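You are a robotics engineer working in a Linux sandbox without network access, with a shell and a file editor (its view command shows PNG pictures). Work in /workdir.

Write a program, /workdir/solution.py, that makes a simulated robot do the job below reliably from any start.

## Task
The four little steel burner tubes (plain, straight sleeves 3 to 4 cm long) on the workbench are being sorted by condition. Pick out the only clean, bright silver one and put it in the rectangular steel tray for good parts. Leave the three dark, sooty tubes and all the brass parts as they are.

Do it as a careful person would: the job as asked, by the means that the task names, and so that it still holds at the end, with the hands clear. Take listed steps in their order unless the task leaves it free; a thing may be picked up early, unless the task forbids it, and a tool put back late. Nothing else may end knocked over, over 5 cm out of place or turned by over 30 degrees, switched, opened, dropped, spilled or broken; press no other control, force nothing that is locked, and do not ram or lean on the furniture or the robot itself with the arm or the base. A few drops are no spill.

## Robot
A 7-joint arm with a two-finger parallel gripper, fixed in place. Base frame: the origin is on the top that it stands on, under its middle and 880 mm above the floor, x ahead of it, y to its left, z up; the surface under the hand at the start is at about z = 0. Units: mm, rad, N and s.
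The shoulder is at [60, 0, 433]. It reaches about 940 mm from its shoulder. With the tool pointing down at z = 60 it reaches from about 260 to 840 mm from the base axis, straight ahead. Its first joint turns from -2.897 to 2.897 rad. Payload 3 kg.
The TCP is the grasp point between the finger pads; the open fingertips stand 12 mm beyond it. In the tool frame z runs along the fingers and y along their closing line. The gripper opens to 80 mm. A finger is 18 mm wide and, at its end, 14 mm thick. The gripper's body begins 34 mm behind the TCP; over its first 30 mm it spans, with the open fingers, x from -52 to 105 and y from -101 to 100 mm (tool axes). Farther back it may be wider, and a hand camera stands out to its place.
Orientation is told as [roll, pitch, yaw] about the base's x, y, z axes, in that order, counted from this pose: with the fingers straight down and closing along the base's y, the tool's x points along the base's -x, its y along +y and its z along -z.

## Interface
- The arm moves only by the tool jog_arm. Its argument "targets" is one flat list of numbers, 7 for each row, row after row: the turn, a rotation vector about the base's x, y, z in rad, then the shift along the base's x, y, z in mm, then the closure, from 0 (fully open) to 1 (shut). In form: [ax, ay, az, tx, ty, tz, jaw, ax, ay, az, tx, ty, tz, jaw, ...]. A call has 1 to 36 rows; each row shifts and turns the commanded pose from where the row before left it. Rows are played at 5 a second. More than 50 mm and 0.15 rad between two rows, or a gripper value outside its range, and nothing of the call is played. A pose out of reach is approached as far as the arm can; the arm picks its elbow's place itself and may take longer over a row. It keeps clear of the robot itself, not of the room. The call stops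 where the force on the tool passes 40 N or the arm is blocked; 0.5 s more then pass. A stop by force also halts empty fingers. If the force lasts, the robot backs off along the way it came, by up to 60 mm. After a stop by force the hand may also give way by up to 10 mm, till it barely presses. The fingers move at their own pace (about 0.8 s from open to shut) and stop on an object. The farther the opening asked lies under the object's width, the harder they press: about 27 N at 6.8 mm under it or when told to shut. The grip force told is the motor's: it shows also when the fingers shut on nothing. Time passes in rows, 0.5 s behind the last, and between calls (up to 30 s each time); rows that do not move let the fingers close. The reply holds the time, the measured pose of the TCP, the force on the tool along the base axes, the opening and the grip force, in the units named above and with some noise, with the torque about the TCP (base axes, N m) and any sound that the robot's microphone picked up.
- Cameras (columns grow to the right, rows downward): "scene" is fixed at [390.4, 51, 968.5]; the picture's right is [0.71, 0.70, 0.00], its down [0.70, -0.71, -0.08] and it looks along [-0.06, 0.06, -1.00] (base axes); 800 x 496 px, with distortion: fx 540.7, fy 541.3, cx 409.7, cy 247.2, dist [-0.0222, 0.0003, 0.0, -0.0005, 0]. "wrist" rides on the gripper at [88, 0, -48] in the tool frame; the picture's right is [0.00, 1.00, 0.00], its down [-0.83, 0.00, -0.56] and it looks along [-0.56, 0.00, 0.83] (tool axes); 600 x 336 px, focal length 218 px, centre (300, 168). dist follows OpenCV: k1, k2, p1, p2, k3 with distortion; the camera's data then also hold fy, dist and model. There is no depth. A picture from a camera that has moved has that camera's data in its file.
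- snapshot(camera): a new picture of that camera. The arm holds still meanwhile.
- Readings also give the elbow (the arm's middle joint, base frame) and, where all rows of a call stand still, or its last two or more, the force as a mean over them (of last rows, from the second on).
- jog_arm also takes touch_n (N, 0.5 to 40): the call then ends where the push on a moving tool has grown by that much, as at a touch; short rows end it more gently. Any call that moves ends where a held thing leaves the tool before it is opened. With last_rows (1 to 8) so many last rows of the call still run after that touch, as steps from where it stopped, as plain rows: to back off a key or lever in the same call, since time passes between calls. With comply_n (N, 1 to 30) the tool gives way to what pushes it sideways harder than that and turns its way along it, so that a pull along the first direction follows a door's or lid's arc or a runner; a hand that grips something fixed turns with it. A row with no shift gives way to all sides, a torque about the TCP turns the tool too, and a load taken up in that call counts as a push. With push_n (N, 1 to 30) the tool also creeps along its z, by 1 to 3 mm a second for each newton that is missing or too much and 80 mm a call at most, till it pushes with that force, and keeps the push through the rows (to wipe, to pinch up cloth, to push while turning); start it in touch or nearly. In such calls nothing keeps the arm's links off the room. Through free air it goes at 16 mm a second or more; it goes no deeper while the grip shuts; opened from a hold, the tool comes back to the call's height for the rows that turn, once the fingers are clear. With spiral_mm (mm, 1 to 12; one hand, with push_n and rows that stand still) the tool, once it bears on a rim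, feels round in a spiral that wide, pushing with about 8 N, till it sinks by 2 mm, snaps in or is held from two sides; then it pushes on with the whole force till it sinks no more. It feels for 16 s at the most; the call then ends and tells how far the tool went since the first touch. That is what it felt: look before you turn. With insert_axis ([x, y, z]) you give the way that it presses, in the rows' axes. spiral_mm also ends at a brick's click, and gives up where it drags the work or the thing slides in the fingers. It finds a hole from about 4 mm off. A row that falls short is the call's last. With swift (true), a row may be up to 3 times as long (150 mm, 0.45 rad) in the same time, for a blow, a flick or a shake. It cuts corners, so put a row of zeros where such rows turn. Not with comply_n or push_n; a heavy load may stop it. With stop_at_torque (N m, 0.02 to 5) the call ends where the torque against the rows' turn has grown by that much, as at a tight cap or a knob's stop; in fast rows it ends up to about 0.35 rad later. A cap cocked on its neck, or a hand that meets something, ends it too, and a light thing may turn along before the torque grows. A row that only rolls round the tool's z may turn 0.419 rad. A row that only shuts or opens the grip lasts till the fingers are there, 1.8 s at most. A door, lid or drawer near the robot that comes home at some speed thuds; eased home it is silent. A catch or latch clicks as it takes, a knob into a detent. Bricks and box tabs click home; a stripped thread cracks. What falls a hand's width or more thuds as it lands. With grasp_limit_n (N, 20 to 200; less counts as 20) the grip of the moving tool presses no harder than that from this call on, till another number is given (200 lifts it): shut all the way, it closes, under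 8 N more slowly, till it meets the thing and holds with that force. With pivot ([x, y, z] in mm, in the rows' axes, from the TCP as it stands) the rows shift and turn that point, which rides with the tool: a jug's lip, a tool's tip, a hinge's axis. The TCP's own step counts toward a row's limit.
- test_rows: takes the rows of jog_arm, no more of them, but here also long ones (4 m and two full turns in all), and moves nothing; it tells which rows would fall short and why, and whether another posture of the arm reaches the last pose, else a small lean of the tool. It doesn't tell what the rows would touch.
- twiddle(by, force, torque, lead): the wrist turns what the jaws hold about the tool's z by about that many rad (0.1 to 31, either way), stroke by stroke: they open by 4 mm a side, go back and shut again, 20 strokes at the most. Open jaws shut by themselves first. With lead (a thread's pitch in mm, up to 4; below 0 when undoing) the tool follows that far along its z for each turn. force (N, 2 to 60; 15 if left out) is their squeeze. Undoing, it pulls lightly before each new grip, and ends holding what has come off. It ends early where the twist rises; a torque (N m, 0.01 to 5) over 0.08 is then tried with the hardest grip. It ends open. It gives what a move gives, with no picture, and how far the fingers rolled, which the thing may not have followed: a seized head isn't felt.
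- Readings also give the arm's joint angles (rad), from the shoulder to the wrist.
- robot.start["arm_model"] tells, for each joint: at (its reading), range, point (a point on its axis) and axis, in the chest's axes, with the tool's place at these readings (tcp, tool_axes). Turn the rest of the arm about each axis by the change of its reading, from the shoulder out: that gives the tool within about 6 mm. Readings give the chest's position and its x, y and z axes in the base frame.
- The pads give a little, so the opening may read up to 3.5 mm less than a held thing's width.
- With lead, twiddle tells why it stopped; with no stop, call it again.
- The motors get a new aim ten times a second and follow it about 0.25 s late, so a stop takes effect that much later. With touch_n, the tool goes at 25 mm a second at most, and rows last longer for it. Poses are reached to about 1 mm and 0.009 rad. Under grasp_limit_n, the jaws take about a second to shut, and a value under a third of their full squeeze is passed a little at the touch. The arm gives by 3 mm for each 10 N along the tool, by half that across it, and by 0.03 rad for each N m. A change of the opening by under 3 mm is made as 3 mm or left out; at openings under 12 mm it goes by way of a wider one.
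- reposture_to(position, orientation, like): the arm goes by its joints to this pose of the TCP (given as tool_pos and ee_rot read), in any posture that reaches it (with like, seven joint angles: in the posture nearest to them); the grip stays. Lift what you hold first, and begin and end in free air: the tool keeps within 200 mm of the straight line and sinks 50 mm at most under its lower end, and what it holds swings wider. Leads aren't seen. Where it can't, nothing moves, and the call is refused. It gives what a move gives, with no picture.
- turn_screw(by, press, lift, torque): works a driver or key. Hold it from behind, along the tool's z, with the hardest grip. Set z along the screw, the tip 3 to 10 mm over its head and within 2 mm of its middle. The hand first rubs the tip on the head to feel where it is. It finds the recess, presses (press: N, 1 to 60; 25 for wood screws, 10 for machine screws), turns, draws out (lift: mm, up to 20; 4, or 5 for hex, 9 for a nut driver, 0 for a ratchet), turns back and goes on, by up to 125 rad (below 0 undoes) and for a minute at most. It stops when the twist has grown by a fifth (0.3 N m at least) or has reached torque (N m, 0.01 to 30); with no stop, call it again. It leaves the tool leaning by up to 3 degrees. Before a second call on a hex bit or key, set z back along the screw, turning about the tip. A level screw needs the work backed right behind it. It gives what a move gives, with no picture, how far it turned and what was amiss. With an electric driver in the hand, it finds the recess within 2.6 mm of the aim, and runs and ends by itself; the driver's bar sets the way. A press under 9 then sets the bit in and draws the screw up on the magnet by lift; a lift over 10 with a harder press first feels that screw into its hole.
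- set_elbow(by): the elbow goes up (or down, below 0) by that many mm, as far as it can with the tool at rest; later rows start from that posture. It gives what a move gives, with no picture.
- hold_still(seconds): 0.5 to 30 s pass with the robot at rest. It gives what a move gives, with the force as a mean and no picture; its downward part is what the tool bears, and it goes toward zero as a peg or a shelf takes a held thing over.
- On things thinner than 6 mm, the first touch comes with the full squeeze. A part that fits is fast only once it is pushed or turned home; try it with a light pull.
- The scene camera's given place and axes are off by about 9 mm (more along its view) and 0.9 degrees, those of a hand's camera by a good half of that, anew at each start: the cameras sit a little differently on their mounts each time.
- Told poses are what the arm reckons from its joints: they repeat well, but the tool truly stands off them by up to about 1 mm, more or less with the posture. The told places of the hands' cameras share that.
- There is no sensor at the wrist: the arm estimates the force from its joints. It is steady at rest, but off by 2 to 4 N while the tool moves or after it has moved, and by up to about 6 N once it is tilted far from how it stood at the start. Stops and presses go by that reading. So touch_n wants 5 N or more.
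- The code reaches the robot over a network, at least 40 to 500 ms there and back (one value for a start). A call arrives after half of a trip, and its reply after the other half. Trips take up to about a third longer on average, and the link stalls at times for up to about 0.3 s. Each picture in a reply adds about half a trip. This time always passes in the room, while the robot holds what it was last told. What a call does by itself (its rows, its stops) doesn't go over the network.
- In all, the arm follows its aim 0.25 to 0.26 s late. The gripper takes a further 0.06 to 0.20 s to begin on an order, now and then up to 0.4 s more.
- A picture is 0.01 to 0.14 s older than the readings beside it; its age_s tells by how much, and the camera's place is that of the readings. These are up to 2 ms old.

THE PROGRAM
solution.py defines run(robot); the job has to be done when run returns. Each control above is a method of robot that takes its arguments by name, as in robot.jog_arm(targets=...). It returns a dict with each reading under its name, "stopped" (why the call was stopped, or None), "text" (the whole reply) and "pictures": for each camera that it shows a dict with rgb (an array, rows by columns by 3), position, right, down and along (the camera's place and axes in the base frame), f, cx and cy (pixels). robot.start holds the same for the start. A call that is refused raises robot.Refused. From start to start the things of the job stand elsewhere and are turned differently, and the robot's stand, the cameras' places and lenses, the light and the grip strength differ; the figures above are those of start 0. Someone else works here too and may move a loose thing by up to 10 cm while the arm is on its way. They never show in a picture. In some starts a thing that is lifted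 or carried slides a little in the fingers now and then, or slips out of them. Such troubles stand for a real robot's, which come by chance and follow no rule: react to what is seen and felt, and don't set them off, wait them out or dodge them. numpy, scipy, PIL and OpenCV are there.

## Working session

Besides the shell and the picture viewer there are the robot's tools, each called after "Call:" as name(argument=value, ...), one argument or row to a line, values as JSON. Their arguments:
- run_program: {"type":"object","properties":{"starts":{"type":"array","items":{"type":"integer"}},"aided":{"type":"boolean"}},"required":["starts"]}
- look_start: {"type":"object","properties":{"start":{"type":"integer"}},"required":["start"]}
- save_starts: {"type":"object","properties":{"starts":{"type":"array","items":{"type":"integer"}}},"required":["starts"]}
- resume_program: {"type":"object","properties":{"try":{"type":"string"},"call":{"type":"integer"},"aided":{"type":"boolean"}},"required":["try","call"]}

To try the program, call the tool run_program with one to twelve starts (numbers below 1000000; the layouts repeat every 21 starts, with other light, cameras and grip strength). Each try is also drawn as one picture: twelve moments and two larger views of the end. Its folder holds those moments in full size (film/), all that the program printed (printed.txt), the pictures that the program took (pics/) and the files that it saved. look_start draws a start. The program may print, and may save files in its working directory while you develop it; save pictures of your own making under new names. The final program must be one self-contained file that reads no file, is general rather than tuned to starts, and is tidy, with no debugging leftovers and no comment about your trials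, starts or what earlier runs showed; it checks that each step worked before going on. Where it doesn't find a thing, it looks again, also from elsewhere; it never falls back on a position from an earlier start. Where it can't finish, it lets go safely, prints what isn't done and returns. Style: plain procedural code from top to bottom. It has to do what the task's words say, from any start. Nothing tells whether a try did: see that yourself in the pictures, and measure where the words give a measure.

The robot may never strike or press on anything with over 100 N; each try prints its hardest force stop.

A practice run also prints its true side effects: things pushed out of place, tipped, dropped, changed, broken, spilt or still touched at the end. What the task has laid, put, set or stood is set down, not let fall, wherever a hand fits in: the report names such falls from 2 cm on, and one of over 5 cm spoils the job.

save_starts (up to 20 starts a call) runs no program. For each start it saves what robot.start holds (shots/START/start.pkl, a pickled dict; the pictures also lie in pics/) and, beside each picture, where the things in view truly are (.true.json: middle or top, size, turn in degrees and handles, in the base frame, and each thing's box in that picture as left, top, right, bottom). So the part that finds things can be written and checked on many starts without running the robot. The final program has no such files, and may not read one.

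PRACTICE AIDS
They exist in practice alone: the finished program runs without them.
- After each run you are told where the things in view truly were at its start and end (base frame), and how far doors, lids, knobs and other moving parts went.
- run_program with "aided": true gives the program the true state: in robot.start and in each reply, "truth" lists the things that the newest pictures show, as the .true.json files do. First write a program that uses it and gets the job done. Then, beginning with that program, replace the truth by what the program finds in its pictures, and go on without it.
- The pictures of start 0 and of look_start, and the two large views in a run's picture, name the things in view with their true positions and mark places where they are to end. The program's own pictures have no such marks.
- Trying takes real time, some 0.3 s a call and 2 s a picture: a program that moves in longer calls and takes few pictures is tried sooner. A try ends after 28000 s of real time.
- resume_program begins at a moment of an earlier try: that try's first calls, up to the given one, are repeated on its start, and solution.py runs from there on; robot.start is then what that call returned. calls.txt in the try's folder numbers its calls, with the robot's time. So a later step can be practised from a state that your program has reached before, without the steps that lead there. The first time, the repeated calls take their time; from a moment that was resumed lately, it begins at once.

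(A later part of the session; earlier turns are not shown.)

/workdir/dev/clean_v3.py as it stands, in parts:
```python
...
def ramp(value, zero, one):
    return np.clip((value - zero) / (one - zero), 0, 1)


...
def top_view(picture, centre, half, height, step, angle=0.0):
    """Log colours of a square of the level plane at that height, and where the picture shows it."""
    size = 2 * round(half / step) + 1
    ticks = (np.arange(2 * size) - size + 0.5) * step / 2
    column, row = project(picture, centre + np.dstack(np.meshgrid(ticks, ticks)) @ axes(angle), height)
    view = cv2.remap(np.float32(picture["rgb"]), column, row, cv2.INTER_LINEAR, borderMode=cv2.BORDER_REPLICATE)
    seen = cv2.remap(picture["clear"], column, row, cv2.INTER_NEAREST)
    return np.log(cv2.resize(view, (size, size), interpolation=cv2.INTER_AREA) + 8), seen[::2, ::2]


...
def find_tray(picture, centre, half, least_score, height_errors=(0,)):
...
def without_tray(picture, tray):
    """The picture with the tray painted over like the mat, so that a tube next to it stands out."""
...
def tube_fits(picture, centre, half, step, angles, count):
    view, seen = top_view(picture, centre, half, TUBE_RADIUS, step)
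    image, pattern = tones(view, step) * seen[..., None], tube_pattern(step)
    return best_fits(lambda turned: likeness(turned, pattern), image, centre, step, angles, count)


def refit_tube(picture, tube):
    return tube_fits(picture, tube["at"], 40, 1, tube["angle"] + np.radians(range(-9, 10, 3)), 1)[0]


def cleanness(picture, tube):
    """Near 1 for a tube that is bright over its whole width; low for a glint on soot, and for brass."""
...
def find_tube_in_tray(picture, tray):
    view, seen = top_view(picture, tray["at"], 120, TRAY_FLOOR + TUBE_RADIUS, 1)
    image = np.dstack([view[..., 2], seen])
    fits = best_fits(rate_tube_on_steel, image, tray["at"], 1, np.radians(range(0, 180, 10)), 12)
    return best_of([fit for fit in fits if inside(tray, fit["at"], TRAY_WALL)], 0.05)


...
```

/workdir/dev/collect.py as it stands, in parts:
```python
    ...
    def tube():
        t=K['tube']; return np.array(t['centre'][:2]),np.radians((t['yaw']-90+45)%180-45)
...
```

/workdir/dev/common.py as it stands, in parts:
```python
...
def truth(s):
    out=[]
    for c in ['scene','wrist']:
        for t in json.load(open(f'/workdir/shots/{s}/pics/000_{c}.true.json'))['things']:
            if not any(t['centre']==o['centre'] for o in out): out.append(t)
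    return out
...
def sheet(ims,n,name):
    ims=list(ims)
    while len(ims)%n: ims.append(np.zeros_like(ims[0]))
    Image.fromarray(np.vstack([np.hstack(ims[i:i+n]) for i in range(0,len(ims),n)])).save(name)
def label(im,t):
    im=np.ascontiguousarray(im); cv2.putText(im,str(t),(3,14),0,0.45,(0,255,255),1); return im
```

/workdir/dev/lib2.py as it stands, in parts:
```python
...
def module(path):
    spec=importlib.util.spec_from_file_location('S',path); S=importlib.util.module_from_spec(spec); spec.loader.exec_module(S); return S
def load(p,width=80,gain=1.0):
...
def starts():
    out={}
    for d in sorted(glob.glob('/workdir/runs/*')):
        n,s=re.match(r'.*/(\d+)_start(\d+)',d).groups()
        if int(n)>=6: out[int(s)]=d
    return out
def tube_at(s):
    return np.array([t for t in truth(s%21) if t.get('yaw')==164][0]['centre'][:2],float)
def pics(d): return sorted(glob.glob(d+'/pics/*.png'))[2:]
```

```bash
cd /workdir/dev && python3 - <<'EOF'
from lib2 import *
from common import sheet,label
P=[p for p in pics('/workdir/runs/013_start106') if 'wrist' in p]
P=[P[0],P[1],P[6],P[7],P[8],P[10]]
sheet([label(np.array(Image.open(p).convert('RGB')),os.path.basename(p)) for p in P],2,'w106.png')
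EOF
```

```text
(no output)
```

View /workdir/dev/w106.png

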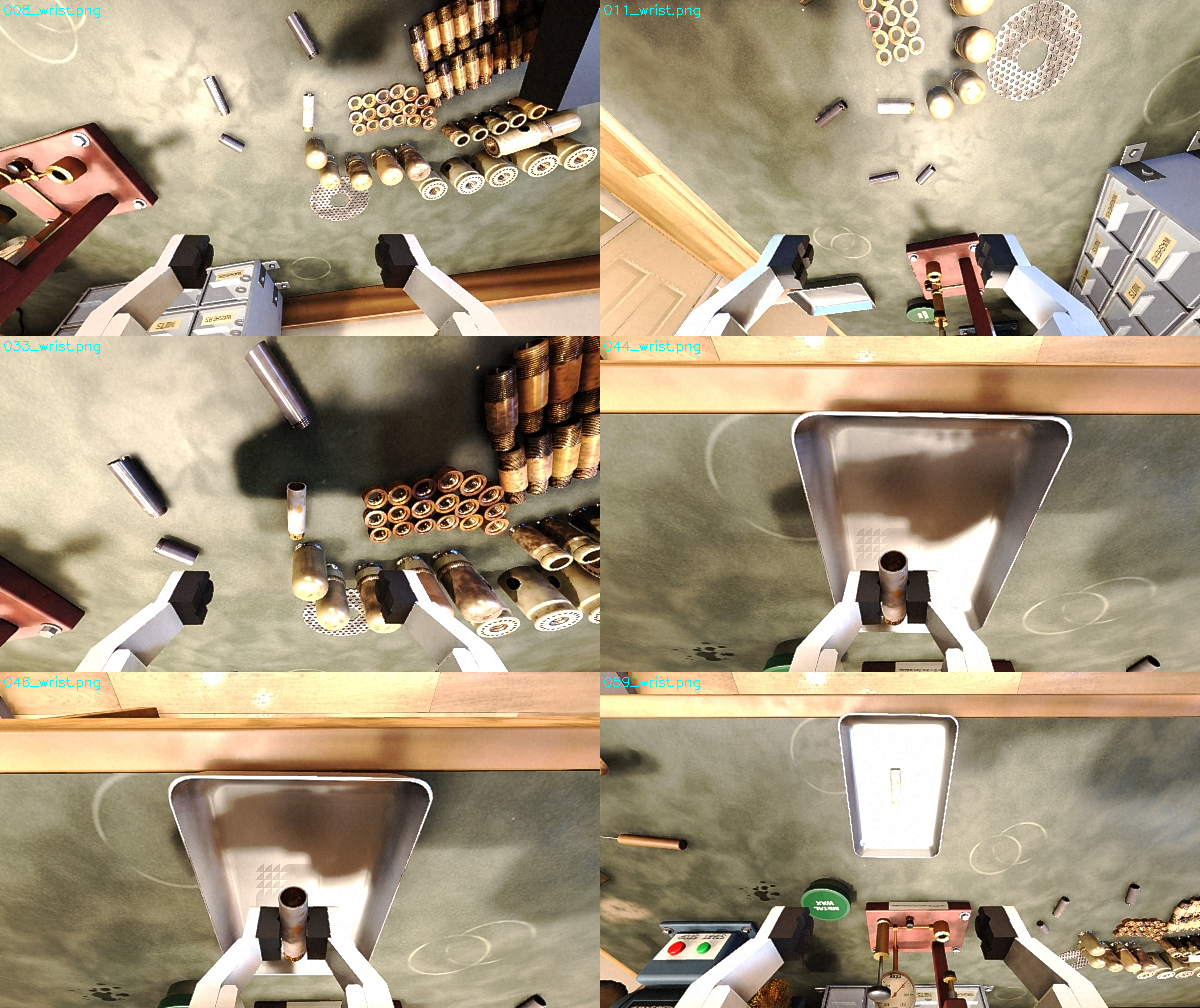

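Call:
save_starts(
  starts=[200,201,202,203,204,205,206,207,208,209,210,211,212,213,214,215,216,217,218,219],
)

```text
shots/200: start.pkl, pics/000_scene.true.json, pics/000_wrist.true.json
shots/201: start.pkl, pics/000_scene.true.json, pics/000_wrist.true.json
shots/202: start.pkl, pics/000_scene.true.json, pics/000_wrist.true.json
shots/203: start.pkl, pics/000_scene.true.json, pics/000_wrist.true.json
shots/204: start.pkl, pics/000_scene.true.json, pics/000_wrist.true.json
shots/205: start.pkl, pics/000_scene.true.json, pics/000_wrist.true.json
shots/206: start.pkl, pics/000_scene.true.json, pics/000_wrist.true.json
shots/207: start.pkl, pics/000_scene.true.json, pics/000_wrist.true.json
shots/208: start.pkl, pics/000_scene.true.json, pics/000_wrist.true.json
shots/209: start.pkl, pics/000_scene.true.json, pics/000_wrist.true.json
shots/210: start.pkl, pics/000_scene.true.json, pics/000_wrist.true.json
shots/211: start.pkl, pics/000_scene.true.json, pics/000_wrist.true.json
shots/212: start.pkl, pics/000_scene.true.json, pics/000_wrist.true.json
start 213: the simulator could not run this start; take another
shots/214: start.pkl, pics/000_scene.true.json, pics/000_wrist.true.json
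shots/215: start.pkl, pics/000_scene.true.json, pics/000_wrist.true.json
shots/216: start.pkl, pics/000_scene.true.json, pics/000_wrist.true.json
shots/217: start.pkl, pics/000_scene.true.json, pics/000_wrist.true.json
shots/218: start.pkl, pics/000_scene.true.json, pics/000_wrist.true.json
shots/219: start.pkl, pics/000_scene.true.json, pics/000_wrist.true.json
```

Call:
save_starts(
  starts=[220,221,222,223,224,225,226,227,228,229,230,231,232,233,234,235,236,237,238,239],
)

```text
shots/220: start.pkl, pics/000_scene.true.json, pics/000_wrist.true.json
shots/221: start.pkl, pics/000_scene.true.json, pics/000_wrist.true.json
shots/222: start.pkl, pics/000_scene.true.json, pics/000_wrist.true.json
shots/223: start.pkl, pics/000_scene.true.json, pics/000_wrist.true.json
shots/224: start.pkl, pics/000_scene.true.json, pics/000_wrist.true.json
shots/225: start.pkl, pics/000_scene.true.json, pics/000_wrist.true.json
shots/226: start.pkl, pics/000_scene.true.json, pics/000_wrist.true.json
shots/227: start.pkl, pics/000_scene.true.json, pics/000_wrist.true.json
shots/228: start.pkl, pics/000_scene.true.json, pics/000_wrist.true.json
shots/229: start.pkl, pics/000_scene.true.json, pics/000_wrist.true.json
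shots/230: start.pkl, pics/000_scene.true.json, pics/000_wrist.true.json
shots/231: start.pkl, pics/000_scene.true.json, pics/000_wrist.true.json
shots/232: start.pkl, pics/000_scene.true.json, pics/000_wrist.true.json
shots/233: start.pkl, pics/000_scene.true.json, pics/000_wrist.true.json
shots/234: start.pkl, pics/000_scene.true.json, pics/000_wrist.true.json
shots/235: start.pkl, pics/000_scene.true.json, pics/000_wrist.true.json
shots/236: start.pkl, pics/000_scene.true.json, pics/000_wrist.true.json
shots/237: start.pkl, pics/000_scene.true.json, pics/000_wrist.true.json
shots/238: start.pkl, pics/000_scene.true.json, pics/000_wrist.true.json
shots/239: start.pkl, pics/000_scene.true.json, pics/000_wrist.true.json
```

```bash
ls /workdir/shots | wc -l
```

```text
79
```

```bash
cd /workdir/dev && cat > e7.py <<'EOF'
from lib2 import *
from common import sheet,label
D={int(os.path.basename(d)):d for d in glob.glob('/workdir/shots/*')}; D.update(starts())
by={}
for s,d in sorted(D.items()):
    w=np.array(Image.open(d+'/pics/000_wrist.png').convert('RGB')); c=np.array(Image.open(d+'/pics/000_scene.png').convert('RGB'))
    by.setdefault(s%21,[]).append(f'{s}:{w.mean():.0f}/{c.mean():.0f}')
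for k in sorted(by): print(k,*by[k])
ims=[label(cv2.resize(np.array(Image.open(D[s]+'/pics/000_wrist.png').convert('RGB')),(300,168)),s) for s in sorted(D,key=lambda s:(s%21,s)) if s%21 in (1,2,7)]
sheet(ims,4,'w.png')
EOF
python3 e7.py
```

```text
0 0:98/122 21:111/118 42:93/98 105:103/103 210:112/107 231:113/98
1 1:101/114 22:106/113 43:98/101 106:179/86 211:91/111 232:120/118
2 2:56/118 23:94/120 107:96/117 212:92/128 233:101/110
3 3:124/118 24:114/112 45:105/112 108:128/129 234:104/108
4 4:110/120 25:113/104 46:116/119 109:93/69 214:94/108 235:112/106
5 5:107/121 26:98/136 110:122/105 215:106/109 236:98/113
6 6:104/93 27:103/114 48:104/110 111:79/96 216:90/99 237:77/99
7 7:86/108 28:87/126 49:101/114 112:96/111 217:105/119 238:105/118
8 8:99/120 29:107/110 50:77/109 113:91/97 218:110/115 239:94/111
9 9:93/117 30:96/95 114:111/121 219:87/103
10 10:104/125 31:112/118 115:117/115 220:108/120
11 11:102/113 32:103/110 53:103/112 116:103/126 200:109/133 221:132/105
12 12:114/116 33:89/105 117:81/101 201:105/130 222:76/109
13 13:104/96 34:114/120 118:109/119 202:102/113 223:99/106
14 14:80/97 35:97/121 56:105/112 119:110/119 203:79/109 224:111/116
15 15:84/100 36:108/122 120:127/137 204:111/117 225:110/132
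16 16:87/111 37:83/110 100:96/100 205:106/112 226:107/105
17 17:75/125 38:90/101 101:104/101 206:102/100 227:101/109
18 18:99/105 39:105/104 102:119/118 207:115/111 228:105/111
19 19:82/105 40:93/113 103:105/113 208:89/107 229:104/118
20 20:105/113 41:95/122 104:88/104 209:98/118 230:101/113
```

View /workdir/dev/w.png

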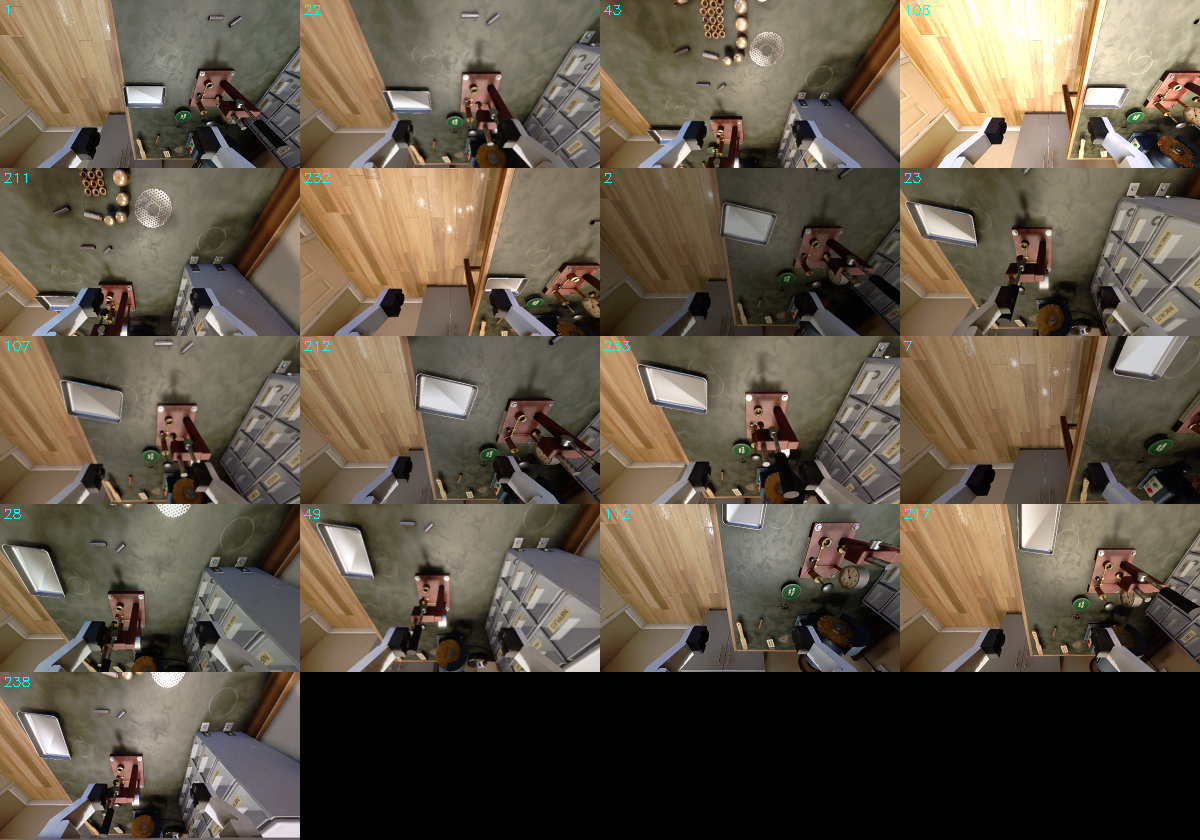

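```bash
cd /workdir/dev && cat > e8.py <<'EOF'
from lib2 import *
from multiprocessing import Pool
import pickle
S=module('/workdir/dev/'+sys.argv[1]); gains=[float(g) for g in sys.argv[2].split(',')]; what=sys.argv[3]
ST={s:d for s,d in starts().items() if s>=100}
def tray_of(s):
    t=[t for t in truth(s%21) if 'tray' in t['name']][0]; return np.array(t['centre'][:2],float)
def tubes(p,centre,half,tray,c,tol):
    p=S.without_tray(p,tray)
    T=[S.refit_tube(p,t) for t in S.tube_fits(p,centre,half,2,np.radians(range(0,360,12)),20)]
    sc=[(S.cleanness(p,t),np.linalg.norm(t['at']-c)<tol) for t in T]
    return max([a for a,y in sc if y]+[0]),max([a for a,y in sc if not y])
def f(job):
    s,g=job; P=pics(ST[s]); c=tube_at(s); tr=tray_of(s); o={}
    if s==106: P=P[4:]
    gw=g/1.7 if s==106 and g>1 else g
    gw=max(gw,1) if g>=1 else gw
    if 's' in what:
        p=load(P[0],gain=g)
        t=S.find_tray(p,S.MIDDLE_OF_REACH,500,0)
        o['scene tray']=[t['score'] if np.linalg.norm(t['at']-tr)<45 else -t['score']]
        a,b=tubes(p,S.MIDDLE_OF_REACH,500,t if t['score']>0.56 else None,c,40); o['scene tube']=[a]; o['scene false']=[b]
    if 'c' in what:
        r=[tubes(load(q,gain=gw),c,170,None,c,20) for q in P[1:4]]
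        o['close tube']=[a for a,b in r]; o['close best']=[max(a for a,b in r)]; o['close false']=[b for a,b in r]
        p=load(P[4],gain=gw); p['clear'][:]=1
        t=S.refit_tube(p,{'at':c,'angle':np.radians(75)}); o['last look']=[t['score'] if np.linalg.norm(t['at']-c)<20 else -t['score']]
    if 't' in what:
        t=S.find_tray(load(P[-2],12,gw),tr,240,0,(-12,-6,0,6,12)); o['low tray']=[t['score'] if np.linalg.norm(t['at']-tr)<25 else -t['score']]
        p=load(P[-1],gain=gw); t=S.find_tray(p,tr,240,0,(-6,0,6)); o['end tray']=[t['score'] if np.linalg.norm(t['at']-tr)<25 else -t['score']]
        u=S.find_tube_in_tray(p,t); o['end tube']=[u['score'] if u else 0]
    return o
if __name__=='__main__':
    for g in gains:
        R=Pool(2).map(f,[(s,g) for s in ST])
        print('gain',g)
        for k in R[0]:
            v=sorted((x,s) for s,o in zip(ST,R) for x in o[k])
            if 'false' in k: v=v[::-1]
            print(f'  {k:12s} median {v[len(v)//2][0]:.2f} worst',*[f'{x:.2f}({s})' for x,s in v[:7]],flush=True)
EOF
time python3 e8.py clean_v3.py 1,1.7,0.5 sct
```

```text
gain 1.0
  scene tray   median 0.84 worst 0.76(111) 0.76(113) 0.78(112) 0.79(105) 0.79(117) 0.80(116) 0.81(120)
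  scene tube   median 1.00 worst 0.81(113) 0.92(117) 0.96(115) 0.97(107) 0.98(109) 0.98(120) 0.98(116)
  scene false  median 0.13 worst 0.24(104) 0.20(115) 0.18(118) 0.18(116) 0.18(119) 0.17(105) 0.16(114)
  close tube   median 0.97 worst 0.25(106) 0.63(106) 0.68(106) 0.81(120) 0.82(116) 0.83(120) 0.85(118)
  close best   median 0.99 worst 0.68(106) 0.87(120) 0.89(116) 0.94(108) 0.94(102) 0.97(107) 0.97(117)
  close false  median 0.09 worst 0.14(102) 0.14(111) 0.13(107) 0.13(100) 0.13(109) 0.13(116) 0.13(102)
  last look    median 0.50 worst 0.44(108) 0.45(117) 0.45(102) 0.45(100) 0.46(101) 0.46(116) 0.47(107)
  low tray     median 0.48 worst 0.36(101) 0.36(107) 0.36(106) 0.39(103) 0.39(119) 0.39(100) 0.40(102)
  end tray     median 0.89 worst 0.78(106) 0.81(102) 0.83(114) 0.84(112) 0.85(116) 0.87(118) 0.88(113)
  end tube     median 0.27 worst 0.08(106) 0.19(108) 0.19(120) 0.20(102) 0.23(103) 0.25(101) 0.26(110)
gain 1.7
  scene tray   median 0.82 worst 0.74(113) 0.76(116) 0.77(111) 0.77(120) 0.79(105) 0.79(112) 0.79(117)
  scene tube   median 0.82 worst 0.29(114) 0.49(115) 0.54(113) 0.56(120) 0.59(107) 0.61(116) 0.61(117)
  scene false  median 0.14 worst 0.27(104) 0.23(111) 0.21(119) 0.21(115) 0.19(118) 0.18(105) 0.17(110)
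  close tube   median 0.38 worst 0.01(103) 0.03(120) 0.03(108) 0.04(120) 0.04(116) 0.05(120) 0.06(108)
  close best   median 0.53 worst 0.05(120) 0.12(102) 0.15(108) 0.23(116) 0.31(114) 0.37(110) 0.39(103)
  close false  median 0.09 worst 0.15(103) 0.15(100) 0.14(111) 0.14(103) 0.14(111) 0.14(110) 0.13(115)
  last look    median 0.46 worst 0.34(108) 0.40(101) 0.40(116) 0.40(102) 0.41(120) 0.41(100) 0.42(117)
  low tray     median 0.45 worst 0.36(101) 0.36(106) 0.37(107) 0.37(119) 0.38(120) 0.39(100) 0.40(102)
  end tray     median 0.80 worst 0.58(114) 0.63(112) 0.66(109) 0.67(120) 0.71(116) 0.73(104) 0.73(102)
  end tube     median 0.00 worst 0.00(100) 0.00(101) 0.00(102) 0.00(103) 0.00(104) 0.00(105) 0.00(107)
gain 0.5
  scene tray   median 0.82 worst 0.74(113) 0.75(111) 0.76(112) 0.78(117) 0.78(105) 0.79(109) 0.79(116)
  scene tube   median 1.00 worst 0.85(113) 0.94(117) 0.97(115) 0.99(120) 0.99(106) 0.99(107) 0.99(111)
  scene false  median 0.11 worst 0.22(112) 0.17(106) 0.16(118) 0.15(111) 0.15(119) 0.14(114) 0.12(110)
  close tube   median 0.97 worst 0.22(106) 0.60(106) 0.65(106) 0.81(120) 0.83(120) 0.83(116) 0.85(116)
  close best   median 1.00 worst 0.65(106) 0.87(120) 0.90(116) 0.94(108) 0.94(102) 0.97(107) 0.98(117)
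  close false  median 0.08 worst 0.14(102) 0.13(116) 0.12(111) 0.12(100) 0.12(107) 0.12(102) 0.12(117)
  last look    median 0.52 worst 0.46(108) 0.47(117) 0.48(102) 0.48(100) 0.49(116) 0.49(101) 0.50(107)
  low tray     median 0.46 worst 0.35(107) 0.36(101) 0.37(106) 0.38(100) 0.38(102) 0.39(103) 0.39(119)
  end tray     median 0.88 worst 0.77(106) 0.80(102) 0.83(112) 0.83(114) 0.84(116) 0.87(118) 0.87(104)
  end tube     median 0.26 worst 0.08(106) 0.18(108) 0.18(120) 0.19(102) 0.22(103) 0.24(101) 0.25(110)
real	5m20.761s
user	9m16.906s
sys	0m4.686s
```

```bash
cd /workdir/dev && cat > e9.py <<'EOF'
from lib2 import *
from common import sheet,label
S=module('/workdir/dev/clean_v3.py'); ST=starts()
def parts(picture,tube):
    view, seen = S.top_view(picture, tube["at"], 24, S.TUBE_RADIUS, 1, tube["angle"])
    ticks = np.arange(-24, 25)
    flanks = abs(ticks) >= 12
    sleeve = np.ix_(abs(ticks) <= 3, abs(ticks + 2) <= 13)
    collar = np.ix_(abs(ticks) <= 3, ticks >= 14)
    m=np.median(view[flanks], axis=0)
    view = view - m
    grey, yellow = view.mean(axis=2), view[..., 0] - view[..., 2]
    return (np.exp(m)-8).round(), np.round([tube["score"], np.percentile(grey[sleeve], 30), np.median(yellow[sleeve]), yellow[collar].mean(axis=0).max(), abs(grey[flanks]).mean()],2)
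ims=[];ims2=[]
for s in (120,102,108,116,114,100):
    P=pics(ST[s]); c=tube_at(s)
    for q in P[1:3]:
        p=load(q,gain=1.7); t=S.refit_tube(p,{'at':c,'angle':np.radians(75)}); print(s,(t['at']-c).round(),*parts(p,t))
    ims.append(label(load(P[1],gain=1.7)['rgb'][0:200,200:400].copy(),s))
    ims2.append(label(load(P[-1],gain=1.7)['rgb'][10:210,200:400].copy(),s))
    ims2.append(label(load(P[-1])['rgb'][10:210,200:400].copy(),s))
sheet(ims+ims2[::2]+ims2[1::2],6,'w.png')
EOF
python3 e9.py
```

```text
120 [ 2. -0.] [[225. 198. 162.]
 [230. 203. 167.]
 [235. 207. 172.]
 [237. 208. 173.]
 [240. 209. 174.]
 [241. 211. 175.]
 [244. 213. 177.]
 [242. 210. 176.]
 [242. 210. 175.]
 [241. 210. 175.]
 [239. 209. 174.]
 [238. 208. 173.]
 [238. 207. 172.]
 [236. 207. 173.]
 [235. 207. 173.]
 [239. 209. 174.]
 [240. 208. 174.]
 [241. 209. 176.]
 [242. 211. 177.]
 [243. 212. 178.]
 [245. 215. 181.]
 [245. 218. 184.]
 [244. 218. 184.]
 [245. 218. 184.]
 [247. 220. 186.]
 [248. 219. 185.]
 [246. 214. 181.]
 [242. 211. 177.]
 [241. 211. 176.]
 [240. 212. 175.]
 [242. 212. 176.]
 [242. 213. 178.]
 [244. 216. 181.]
 [247. 218. 183.]
 [249. 220. 184.]
 [254. 226. 188.]
 [255. 227. 189.]
 [255. 227. 189.]
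 [255. 227. 188.]
 [255. 229. 191.]
 [255. 231. 193.]
 [255. 231. 193.]
 [255. 232. 193.]
 [255. 234. 196.]
 [255. 237. 197.]
 [255. 239. 199.]
 [255. 237. 198.]
 [255. 236. 196.]
 [255. 235. 195.]] [ 0.31  0.17 -0.29  0.22  0.05]
120 [-2. -3.] [[255. 233. 191.]
 [255. 233. 193.]
 [255. 233. 192.]
 [255. 231. 190.]
 [255. 230. 189.]
 [255. 233. 191.]
 [255. 239. 197.]
 [255. 241. 197.]
 [255. 240. 198.]
 [255. 238. 198.]
 [255. 240. 200.]
 [255. 239. 198.]
 [255. 239. 198.]
 [255. 238. 197.]
 [255. 240. 199.]
 [255. 241. 201.]
 [255. 242. 203.]
 [255. 243. 204.]
 [255. 244. 205.]
 [255. 242. 203.]
 [255. 242. 201.]
 [255. 243. 202.]
 [255. 244. 203.]
 [255. 244. 203.]
 [255. 244. 204.]
 [255. 247. 206.]
 [255. 249. 209.]
 [255. 247. 208.]
 [255. 246. 205.]
 [255. 247. 207.]
 [255. 248. 209.]
 [255. 249. 209.]
 [255. 246. 207.]
 [255. 243. 204.]
 [255. 243. 204.]
 [255. 249. 208.]
 [255. 251. 210.]
 [255. 251. 210.]
 [255. 251. 210.]
 [255. 251. 210.]
 [255. 251. 208.]
 [255. 252. 210.]
 [255. 252. 209.]
 [255. 252. 209.]
 [255. 254. 213.]
 [255. 255. 216.]
 [255. 255. 219.]
 [255. 255. 221.]
 [255. 255. 224.]] [ 0.41  0.08 -0.22  0.35  0.02]
102 [ 2. -1.] [[244. 234. 208.]
 [243. 234. 208.]
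 [244. 234. 208.]
 [245. 237. 210.]
 [246. 238. 211.]
 [246. 238. 211.]
 [248. 239. 213.]
 [249. 239. 212.]
 [250. 239. 213.]
 [250. 240. 213.]
 [249. 239. 212.]
 [248. 238. 213.]
 [245. 234. 211.]
 [243. 234. 209.]
 [243. 233. 209.]
 [242. 231. 206.]
 [241. 230. 205.]
 [242. 231. 206.]
 [242. 231. 208.]
 [241. 232. 208.]
 [241. 232. 206.]
 [241. 231. 205.]
 [240. 230. 204.]
 [238. 227. 203.]
 [236. 227. 202.]
 [236. 227. 202.]
 [233. 225. 201.]
 [230. 222. 198.]
 [227. 219. 195.]
 [226. 219. 194.]
 [223. 215. 193.]
 [221. 214. 191.]
 [222. 214. 191.]
 [223. 216. 190.]
 [226. 219. 193.]
 [226. 220. 193.]
 [228. 218. 195.]
 [228. 219. 195.]
 [227. 218. 195.]
 [228. 220. 194.]
 [229. 220. 195.]
 [230. 219. 195.]
 [229. 219. 194.]
 [226. 218. 193.]
 [225. 216. 192.]
 [224. 214. 191.]
 [221. 213. 191.]
 [217. 209. 187.]
 [211. 206. 182.]] [ 0.43  0.12 -0.15  0.15  0.04]
102 [-5.  0.] [[226. 219. 196.]
 [223. 215. 192.]
 [222. 214. 192.]
 [221. 213. 192.]
 [222. 214. 192.]
 [222. 213. 190.]
 [220. 212. 191.]
 [221. 214. 193.]
 [223. 215. 192.]
 [224. 215. 193.]
 [225. 217. 195.]
 [228. 220. 198.]
 [228. 219. 197.]
 [227. 218. 197.]
 [228. 219. 195.]
 [227. 220. 197.]
 [229. 220. 198.]
 [230. 222. 200.]
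 [234. 225. 202.]
 [237. 228. 205.]
 [237. 227. 204.]
 [237. 228. 205.]
 [238. 229. 207.]
 [240. 232. 210.]
 [240. 230. 209.]
 [240. 228. 207.]
 [240. 229. 209.]
 [242. 232. 209.]
 [241. 231. 208.]
 [237. 227. 204.]
 [239. 228. 205.]
 [240. 230. 207.]
 [236. 226. 204.]
 [234. 225. 203.]
 [234. 225. 203.]
 [236. 227. 204.]
 [238. 227. 205.]
 [238. 229. 207.]
 [241. 231. 208.]
 [242. 232. 208.]
 [242. 233. 208.]
 [245. 234. 210.]
 [248. 236. 213.]
 [251. 239. 215.]
 [252. 242. 216.]
 [253. 243. 219.]
 [255. 247. 222.]
 [255. 248. 224.]
 [255. 250. 226.]] [ 0.45  0.13 -0.14  0.17  0.04]
108 [-5. -7.] [[245. 236. 205.]
 [246. 234. 204.]
 [242. 232. 202.]
 [242. 231. 201.]
 [243. 233. 203.]
 [243. 232. 203.]
 [239. 229. 199.]
 [239. 228. 200.]
 [241. 230. 203.]
 [239. 227. 198.]
 [238. 226. 196.]
 [238. 228. 198.]
 [235. 227. 197.]
 [232. 224. 195.]
 [233. 224. 196.]
 [237. 227. 198.]
 [241. 230. 201.]
 [244. 235. 205.]
 [246. 237. 208.]
 [248. 237. 208.]
 [249. 237. 206.]
 [249. 238. 208.]
 [249. 238. 209.]
 [249. 239. 209.]
 [245. 236. 206.]
 [243. 234. 205.]
 [242. 233. 204.]
 [240. 231. 203.]
 [242. 232. 204.]
 [243. 234. 205.]
 [246. 237. 208.]
 [248. 238. 209.]
 [248. 236. 208.]
 [245. 233. 204.]
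 [241. 232. 201.]
 [243. 233. 202.]
 [246. 236. 205.]
 [246. 237. 206.]
 [246. 236. 205.]
 [249. 238. 208.]
 [250. 238. 208.]
 [247. 237. 208.]
 [249. 237. 209.]
 [250. 238. 210.]
 [252. 242. 211.]
 [253. 245. 214.]
 [253. 244. 213.]
 [251. 242. 212.]
 [248. 240. 210.]] [ 0.38  0.1  -0.17  0.29  0.04]
108 [-9.  4.] [[231. 225. 194.]
 [232. 223. 194.]
 [229. 219. 191.]
 [225. 217. 189.]
 [228. 217. 189.]
 [229. 218. 191.]
 [227. 216. 189.]
 [226. 217. 191.]
 [226. 218. 192.]
 [228. 220. 193.]
 [230. 221. 193.]
 [231. 222. 195.]
 [231. 222. 195.]
 [230. 221. 193.]
 [229. 221. 193.]
 [231. 223. 194.]
 [231. 221. 194.]
 [231. 222. 196.]
 [232. 224. 196.]
 [233. 225. 197.]
 [235. 224. 199.]
 [237. 225. 199.]
 [239. 229. 202.]
 [240. 229. 201.]
 [240. 229. 202.]
 [240. 230. 204.]
 [240. 231. 204.]
 [242. 232. 204.]
 [242. 231. 203.]
 [243. 232. 205.]
 [242. 233. 207.]
 [238. 229. 203.]
 [238. 227. 202.]
 [237. 228. 204.]
 [238. 230. 204.]
 [241. 233. 208.]
 [242. 234. 207.]
 [245. 236. 208.]
 [248. 239. 210.]
 [248. 240. 210.]
 [249. 239. 211.]
 [249. 239. 210.]
 [251. 240. 213.]
 [254. 242. 214.]
 [255. 245. 216.]
 [255. 247. 218.]
 [255. 250. 222.]
 [255. 252. 223.]
 [255. 252. 222.]] [ 0.49  0.13 -0.16  0.21  0.04]
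116 [ 2. -4.] [[255. 241. 195.]
 [255. 239. 194.]
 [255. 237. 193.]
 [255. 234. 190.]
 [255. 235. 190.]
 [255. 238. 191.]
 [255. 238. 192.]
 [255. 236. 189.]
 [255. 234. 188.]
 [255. 235. 189.]
 [255. 238. 190.]
 [255. 240. 192.]
 [255. 239. 192.]
 [255. 239. 194.]
 [255. 239. 193.]
 [255. 240. 194.]
 [255. 241. 195.]
 [255. 239. 194.]
 [255. 238. 193.]
 [255. 239. 194.]
 [255. 242. 196.]
 [255. 244. 198.]
 [255. 243. 195.]
 [255. 238. 192.]
 [255. 236. 192.]
 [255. 235. 190.]
 [255. 233. 189.]
 [255. 233. 190.]
 [255. 231. 187.]
 [255. 228. 185.]
 [254. 225. 181.]
 [250. 223. 179.]
 [248. 221. 179.]
 [250. 221. 180.]
 [249. 221. 179.]
 [252. 224. 180.]
 [252. 222. 180.]
 [252. 224. 182.]
 [252. 227. 184.]
 [252. 226. 184.]
 [254. 226. 182.]
 [253. 225. 182.]
 [253. 226. 184.]
 [254. 228. 187.]
 [251. 224. 184.]
 [249. 222. 181.]
 [249. 220. 180.]
 [247. 220. 180.]
 [243. 218. 178.]] [ 0.36  0.11 -0.28  0.13  0.03]
116 [-7.  0.] [[231. 205. 168.]
 [228. 202. 165.]
 [229. 204. 166.]
 [232. 205. 166.]
 [232. 206. 168.]
 [233. 206. 168.]
 [232. 207. 167.]
 [235. 208. 170.]
 [237. 209. 171.]
 [236. 209. 171.]
 [238. 211. 172.]
 [239. 212. 173.]
 [240. 211. 173.]
 [240. 211. 173.]
 [238. 210. 171.]
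 [238. 210. 170.]
 [237. 209. 169.]
 [239. 210. 170.]
 [240. 211. 171.]
 [242. 213. 173.]
 [246. 216. 176.]
 [248. 219. 178.]
 [248. 218. 178.]
 [250. 221. 180.]
 [252. 222. 182.]
 [250. 221. 181.]
 [249. 220. 180.]
 [249. 221. 181.]
 [248. 219. 180.]
 [249. 219. 180.]
 [245. 215. 177.]
 [240. 212. 173.]
 [242. 213. 174.]
 [245. 215. 177.]
 [244. 216. 175.]
 [243. 214. 174.]
 [247. 218. 178.]
 [250. 221. 183.]
 [253. 222. 182.]
 [253. 223. 182.]
 [253. 223. 181.]
 [254. 223. 182.]
 [252. 224. 182.]
 [253. 224. 182.]
 [255. 227. 183.]
 [255. 229. 186.]
 [255. 232. 189.]
 [255. 234. 191.]
 [255. 236. 193.]] [ 0.48  0.17 -0.31  0.61  0.04]
114 [ 5. -0.] [[236. 229. 192.]
 [239. 232. 194.]
 [242. 233. 196.]
 [244. 234. 197.]
 [244. 235. 197.]
 [246. 237. 200.]
 [248. 239. 202.]
 [249. 240. 202.]
 [249. 240. 203.]
 [249. 240. 202.]
 [251. 242. 203.]
 [252. 242. 204.]
 [249. 241. 204.]
 [249. 240. 203.]
 [247. 239. 201.]
 [248. 240. 203.]
 [245. 238. 201.]
 [247. 239. 202.]
 [245. 237. 201.]
 [247. 239. 201.]
 [248. 238. 203.]
 [246. 237. 201.]
 [244. 237. 200.]
 [246. 238. 202.]
 [244. 236. 200.]
 [242. 234. 199.]
 [240. 232. 196.]
 [237. 228. 193.]
 [234. 227. 192.]
 [233. 226. 191.]
 [232. 225. 191.]
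 [231. 224. 189.]
 [228. 221. 187.]
 [228. 220. 186.]
 [225. 217. 183.]
 [225. 217. 182.]
 [226. 218. 184.]
 [229. 221. 187.]
 [231. 223. 188.]
 [231. 222. 188.]
 [231. 222. 187.]
 [230. 222. 187.]
 [232. 224. 190.]
 [234. 225. 191.]
 [232. 224. 189.]
 [232. 224. 190.]
 [231. 222. 189.]
 [235. 226. 192.]
 [234. 225. 191.]] [ 0.51  0.1  -0.19  0.22  0.04]
114 [-1. -4.] [[220. 211. 176.]
 [218. 210. 174.]
 [218. 211. 175.]
 [218. 212. 177.]
 [222. 213. 178.]
 [226. 218. 181.]
 [225. 216. 180.]
 [227. 218. 182.]
 [225. 217. 180.]
 [225. 217. 182.]
 [223. 214. 180.]
 [221. 214. 180.]
 [222. 215. 180.]
 [225. 217. 182.]
 [224. 217. 182.]
 [223. 215. 181.]
 [225. 217. 182.]
 [224. 216. 182.]
 [223. 216. 182.]
 [225. 218. 183.]
 [225. 218. 184.]
 [226. 219. 185.]
 [228. 221. 186.]
 [228. 221. 187.]
 [231. 223. 189.]
 [233. 226. 191.]
 [234. 227. 190.]
 [234. 227. 190.]
 [235. 227. 192.]
 [235. 227. 192.]
 [233. 226. 191.]
 [234. 227. 192.]
 [236. 229. 194.]
 [236. 229. 196.]
 [230. 224. 191.]
 [230. 223. 189.]
 [233. 226. 192.]
 [232. 225. 191.]
 [231. 224. 190.]
 [234. 227. 192.]
 [237. 228. 193.]
 [242. 233. 197.]
 [245. 236. 200.]
 [246. 238. 202.]
 [246. 237. 202.]
 [248. 240. 203.]
 [250. 243. 207.]
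 [250. 243. 208.]
 [250. 243. 208.]] [ 0.59  0.16 -0.19  0.23  0.03]
100 [1. 7.] [[226. 216. 180.]
 [224. 214. 180.]
 [223. 212. 178.]
 [223. 214. 179.]
 [223. 212. 179.]
 [224. 214. 178.]
 [225. 214. 180.]
 [221. 213. 178.]
 [220. 212. 177.]
 [223. 213. 178.]
 [223. 214. 179.]
 [222. 213. 177.]
 [223. 214. 178.]
 [224. 216. 180.]
 [224. 215. 180.]
 [224. 214. 180.]
 [223. 214. 180.]
 [224. 216. 183.]
 [226. 215. 183.]
 [223. 214. 182.]
 [223. 215. 181.]
 [226. 217. 183.]
 [225. 215. 183.]
 [223. 212. 180.]
 [218. 209. 176.]
 [217. 206. 175.]
 [217. 210. 178.]
 [216. 208. 173.]
 [214. 204. 171.]
 [211. 203. 169.]
 [209. 201. 168.]
 [208. 199. 168.]
 [204. 195. 165.]
 [205. 197. 165.]
 [207. 199. 166.]
 [210. 203. 170.]
 [215. 208. 174.]
 [217. 208. 175.]
 [218. 207. 175.]
 [217. 207. 174.]
 [216. 209. 174.]
 [213. 208. 174.]
 [214. 206. 174.]
 [215. 208. 174.]
 [213. 205. 173.]
 [211. 204. 171.]
 [206. 200. 167.]
 [205. 198. 165.]
 [201. 194. 164.]] [ 0.54  0.21 -0.21  0.19  0.04]
100 [5. 1.] [[212. 203. 170.]
 [210. 201. 168.]
 [207. 198. 168.]
 [205. 196. 165.]
 [203. 195. 163.]
 [207. 200. 170.]
 [213. 203. 173.]
 [209. 202. 170.]
 [208. 201. 169.]
 [209. 200. 170.]
 [210. 200. 171.]
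 [210. 203. 171.]
 [211. 203. 171.]
 [211. 205. 171.]
 [213. 205. 173.]
 [212. 203. 172.]
 [211. 202. 170.]
 [211. 202. 169.]
 [212. 203. 171.]
 [214. 206. 175.]
 [222. 212. 179.]
 [222. 214. 181.]
 [222. 213. 180.]
 [223. 212. 179.]
 [221. 210. 177.]
 [224. 213. 180.]
 [226. 216. 182.]
 [227. 218. 184.]
 [228. 220. 187.]
 [229. 220. 187.]
 [228. 218. 185.]
 [224. 214. 182.]
 [224. 215. 183.]
 [222. 213. 182.]
 [222. 212. 179.]
 [224. 214. 182.]
 [223. 214. 183.]
 [223. 211. 182.]
 [223. 212. 181.]
 [226. 218. 182.]
 [233. 222. 189.]
 [233. 222. 187.]
 [233. 223. 186.]
 [234. 224. 189.]
 [236. 226. 193.]
 [239. 229. 194.]
 [244. 234. 199.]
 [246. 235. 201.]
 [247. 236. 201.]] [ 0.54  0.21 -0.2   0.24  0.05]
```

View /workdir/dev/w.png

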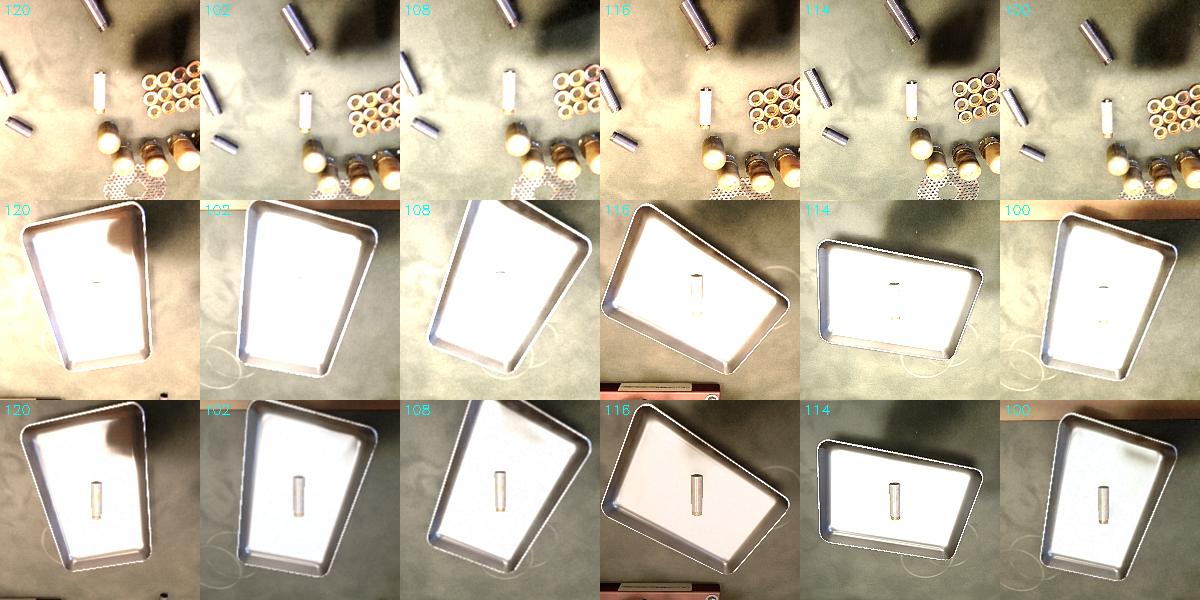

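```bash
cd /workdir/dev && python3 - <<'EOF'
src=open('clean_v3.py').read()
old='''    return np.log(cv2.resize(view, (size, size), interpolation=cv2.INTER_AREA) + 8), seen[::2, ::2]
'''
assert old in src
for name,lo,add in (('a',235,(0.45,0.38,0.3)),('b',225,(0.35,0.28,0.2)),('c',240,(0.3,0.3,0.3)),('d',220,(0.5,0.4,0.3))):
    new=f'''    view = cv2.resize(view, (size, size), interpolation=cv2.INTER_AREA)
    burnt_out = ramp(view.min(axis=2, keepdims=True), {lo}, 252)
    return np.log(view + 8) + burnt_out * np.float32({list(add)}), seen[::2, ::2]
'''
    open(f'try_{name}.py','w').write(src.replace(old,new))
EOF
for n in a b c d; do echo == $n; python3 e8.py try_$n.py 1.7 c; done
```

```text
== a
gain 1.7
  close tube   median 0.79 worst 0.37(107) 0.38(120) 0.42(116) 0.44(108) 0.46(116) 0.47(102) 0.48(102)
  close best   median 0.84 worst 0.52(102) 0.63(120) 0.64(112) 0.68(108) 0.71(116) 0.79(104) 0.81(107)
  close false  median 0.12 worst 0.18(100) 0.18(103) 0.17(111) 0.17(100) 0.16(108) 0.16(107) 0.16(103)
  last look    median 0.47 worst 0.37(108) 0.43(116) 0.43(117) 0.43(100) 0.43(102) 0.44(101) 0.44(120)
== b
gain 1.7
  close tube   median 0.78 worst 0.34(120) 0.35(107) 0.37(108) 0.39(116) 0.43(108) 0.45(116) 0.46(102)
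  close best   median 0.81 worst 0.50(102) 0.60(120) 0.62(112) 0.66(108) 0.68(116) 0.76(104) 0.78(107)
  close false  median 0.11 worst 0.17(100) 0.17(103) 0.17(103) 0.17(111) 0.16(100) 0.15(111) 0.15(101)
  last look    median 0.46 worst 0.37(108) 0.42(116) 0.42(102) 0.43(117) 0.43(101) 0.43(100) 0.43(120)
== c
gain 1.7
  close tube   median 0.77 worst 0.28(120) 0.33(116) 0.36(102) 0.41(116) 0.42(103) 0.43(108) 0.44(120)
  close best   median 0.82 worst 0.54(120) 0.58(102) 0.64(116) 0.65(108) 0.75(103) 0.77(105) 0.77(110)
  close false  median 0.11 worst 0.18(100) 0.17(103) 0.16(111) 0.16(100) 0.16(108) 0.15(110) 0.15(111)
  last look    median 0.46 worst 0.37(108) 0.42(116) 0.42(117) 0.43(100) 0.43(120) 0.43(101) 0.43(102)
== d
gain 1.7
  close tube   median 0.79 worst 0.32(112) 0.33(112) 0.33(112) 0.35(108) 0.38(107) 0.42(120) 0.43(104)
  close best   median 0.85 worst 0.33(112) 0.47(104) 0.53(102) 0.54(118) 0.67(120) 0.67(108) 0.74(116)
  close false  median 0.12 worst 0.18(100) 0.18(103) 0.18(103) 0.17(111) 0.17(100) 0.16(107) 0.16(116)
  last look    median 0.47 worst 0.38(108) 0.43(116) 0.43(117) 0.43(102) 0.44(100) 0.44(101) 0.45(120)
```

```bash
cd /workdir/dev && python3 - <<'EOF'
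src=open('clean_v3.py').read()
old='''    return np.log(cv2.resize(view, (size, size), interpolation=cv2.INTER_AREA) + 8), seen[::2, ::2]
'''
for name,lo,hi,add in (('e',238,252,(0.44,0.38,0.35)),('f',235,252,(0.45,0.45,0.45)),('g',242,254,(0.55,0.48,0.45))):
    new=f'''    view = cv2.resize(view, (size, size), interpolation=cv2.INTER_AREA)
    burnt_out = ramp(view.min(axis=2, keepdims=True), {lo}, {hi})
    return np.log(view + 8) + burnt_out * np.float32({list(add)}), seen[::2, ::2]
'''
    open(f'try_{name}.py','w').write(src.replace(old,new))
EOF
for n in e f g; do echo == $n; python3 e8.py try_$n.py 1.7,1.35 c; done
```

```text
== e
gain 1.7
  close tube   median 0.85 worst 0.36(120) 0.38(107) 0.43(116) 0.46(108) 0.47(116) 0.47(102) 0.47(102)
  close best   median 0.88 worst 0.56(102) 0.64(120) 0.72(108) 0.73(116) 0.84(110) 0.85(103) 0.85(107)
  close false  median 0.12 worst 0.18(103) 0.18(100) 0.17(108) 0.17(111) 0.17(107) 0.17(100) 0.16(111)
  last look    median 0.47 worst 0.38(108) 0.43(117) 0.43(116) 0.43(100) 0.44(120) 0.44(102) 0.44(101)
gain 1.35
  close tube   median 0.97 worst 0.45(120) 0.53(108) 0.59(120) 0.70(120) 0.73(106) 0.75(116) 0.76(103)
  close best   median 0.99 worst 0.70(120) 0.85(116) 0.92(102) 0.93(108) 0.95(109) 0.97(107) 0.97(117)
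  close false  median 0.12 worst 0.17(107) 0.16(100) 0.15(101) 0.15(106) 0.14(100) 0.14(101) 0.14(103)
  last look    median 0.48 worst 0.43(108) 0.43(102) 0.44(117) 0.44(100) 0.44(116) 0.44(101) 0.46(120)
== f
gain 1.7
  close tube   median 0.83 worst 0.33(120) 0.36(107) 0.36(108) 0.39(102) 0.40(116) 0.44(102) 0.45(120)
  close best   median 0.86 worst 0.48(108) 0.51(102) 0.60(120) 0.69(116) 0.81(103) 0.82(107) 0.82(110)
  close false  median 0.12 worst 0.18(103) 0.17(100) 0.17(108) 0.17(107) 0.17(100) 0.17(111) 0.16(103)
  last look    median 0.48 worst 0.39(108) 0.43(117) 0.43(116) 0.44(100) 0.44(120) 0.45(101) 0.45(107)
gain 1.35
  close tube   median 0.96 worst 0.43(120) 0.51(108) 0.54(120) 0.67(120) 0.71(106) 0.72(116) 0.74(103)
  close best   median 0.98 worst 0.67(120) 0.83(116) 0.91(102) 0.92(108) 0.95(117) 0.95(109) 0.96(107)
  close false  median 0.12 worst 0.17(107) 0.16(100) 0.15(118) 0.15(101) 0.15(100) 0.15(106) 0.15(101)
  last look    median 0.48 worst 0.43(102) 0.44(117) 0.44(100) 0.44(116) 0.44(101) 0.44(108) 0.46(120)
== g
gain 1.7
  close tube   median 0.88 worst 0.39(120) 0.46(107) 0.46(116) 0.49(120) 0.49(116) 0.49(102) 0.50(102)
  close best   median 0.91 worst 0.55(120) 0.58(102) 0.64(108) 0.76(116) 0.88(117) 0.88(110) 0.88(107)
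  close false  median 0.12 worst 0.19(108) 0.19(107) 0.18(103) 0.18(100) 0.18(100) 0.17(111) 0.16(102)
  last look    median 0.48 worst 0.39(108) 0.43(117) 0.43(116) 0.43(100) 0.44(107) 0.45(120) 0.45(102)
gain 1.35
  close tube   median 0.97 worst 0.46(120) 0.55(108) 0.60(120) 0.73(120) 0.74(106) 0.76(116) 0.78(103)
  close best   median 1.00 worst 0.73(120) 0.86(116) 0.94(102) 0.95(108) 0.96(109) 0.97(117) 0.98(107)
  close false  median 0.12 worst 0.18(107) 0.16(100) 0.16(101) 0.16(100) 0.15(118) 0.15(101) 0.15(108)
  last look    median 0.47 worst 0.43(102) 0.44(108) 0.44(117) 0.44(100) 0.44(101) 0.44(116) 0.46(120)
```

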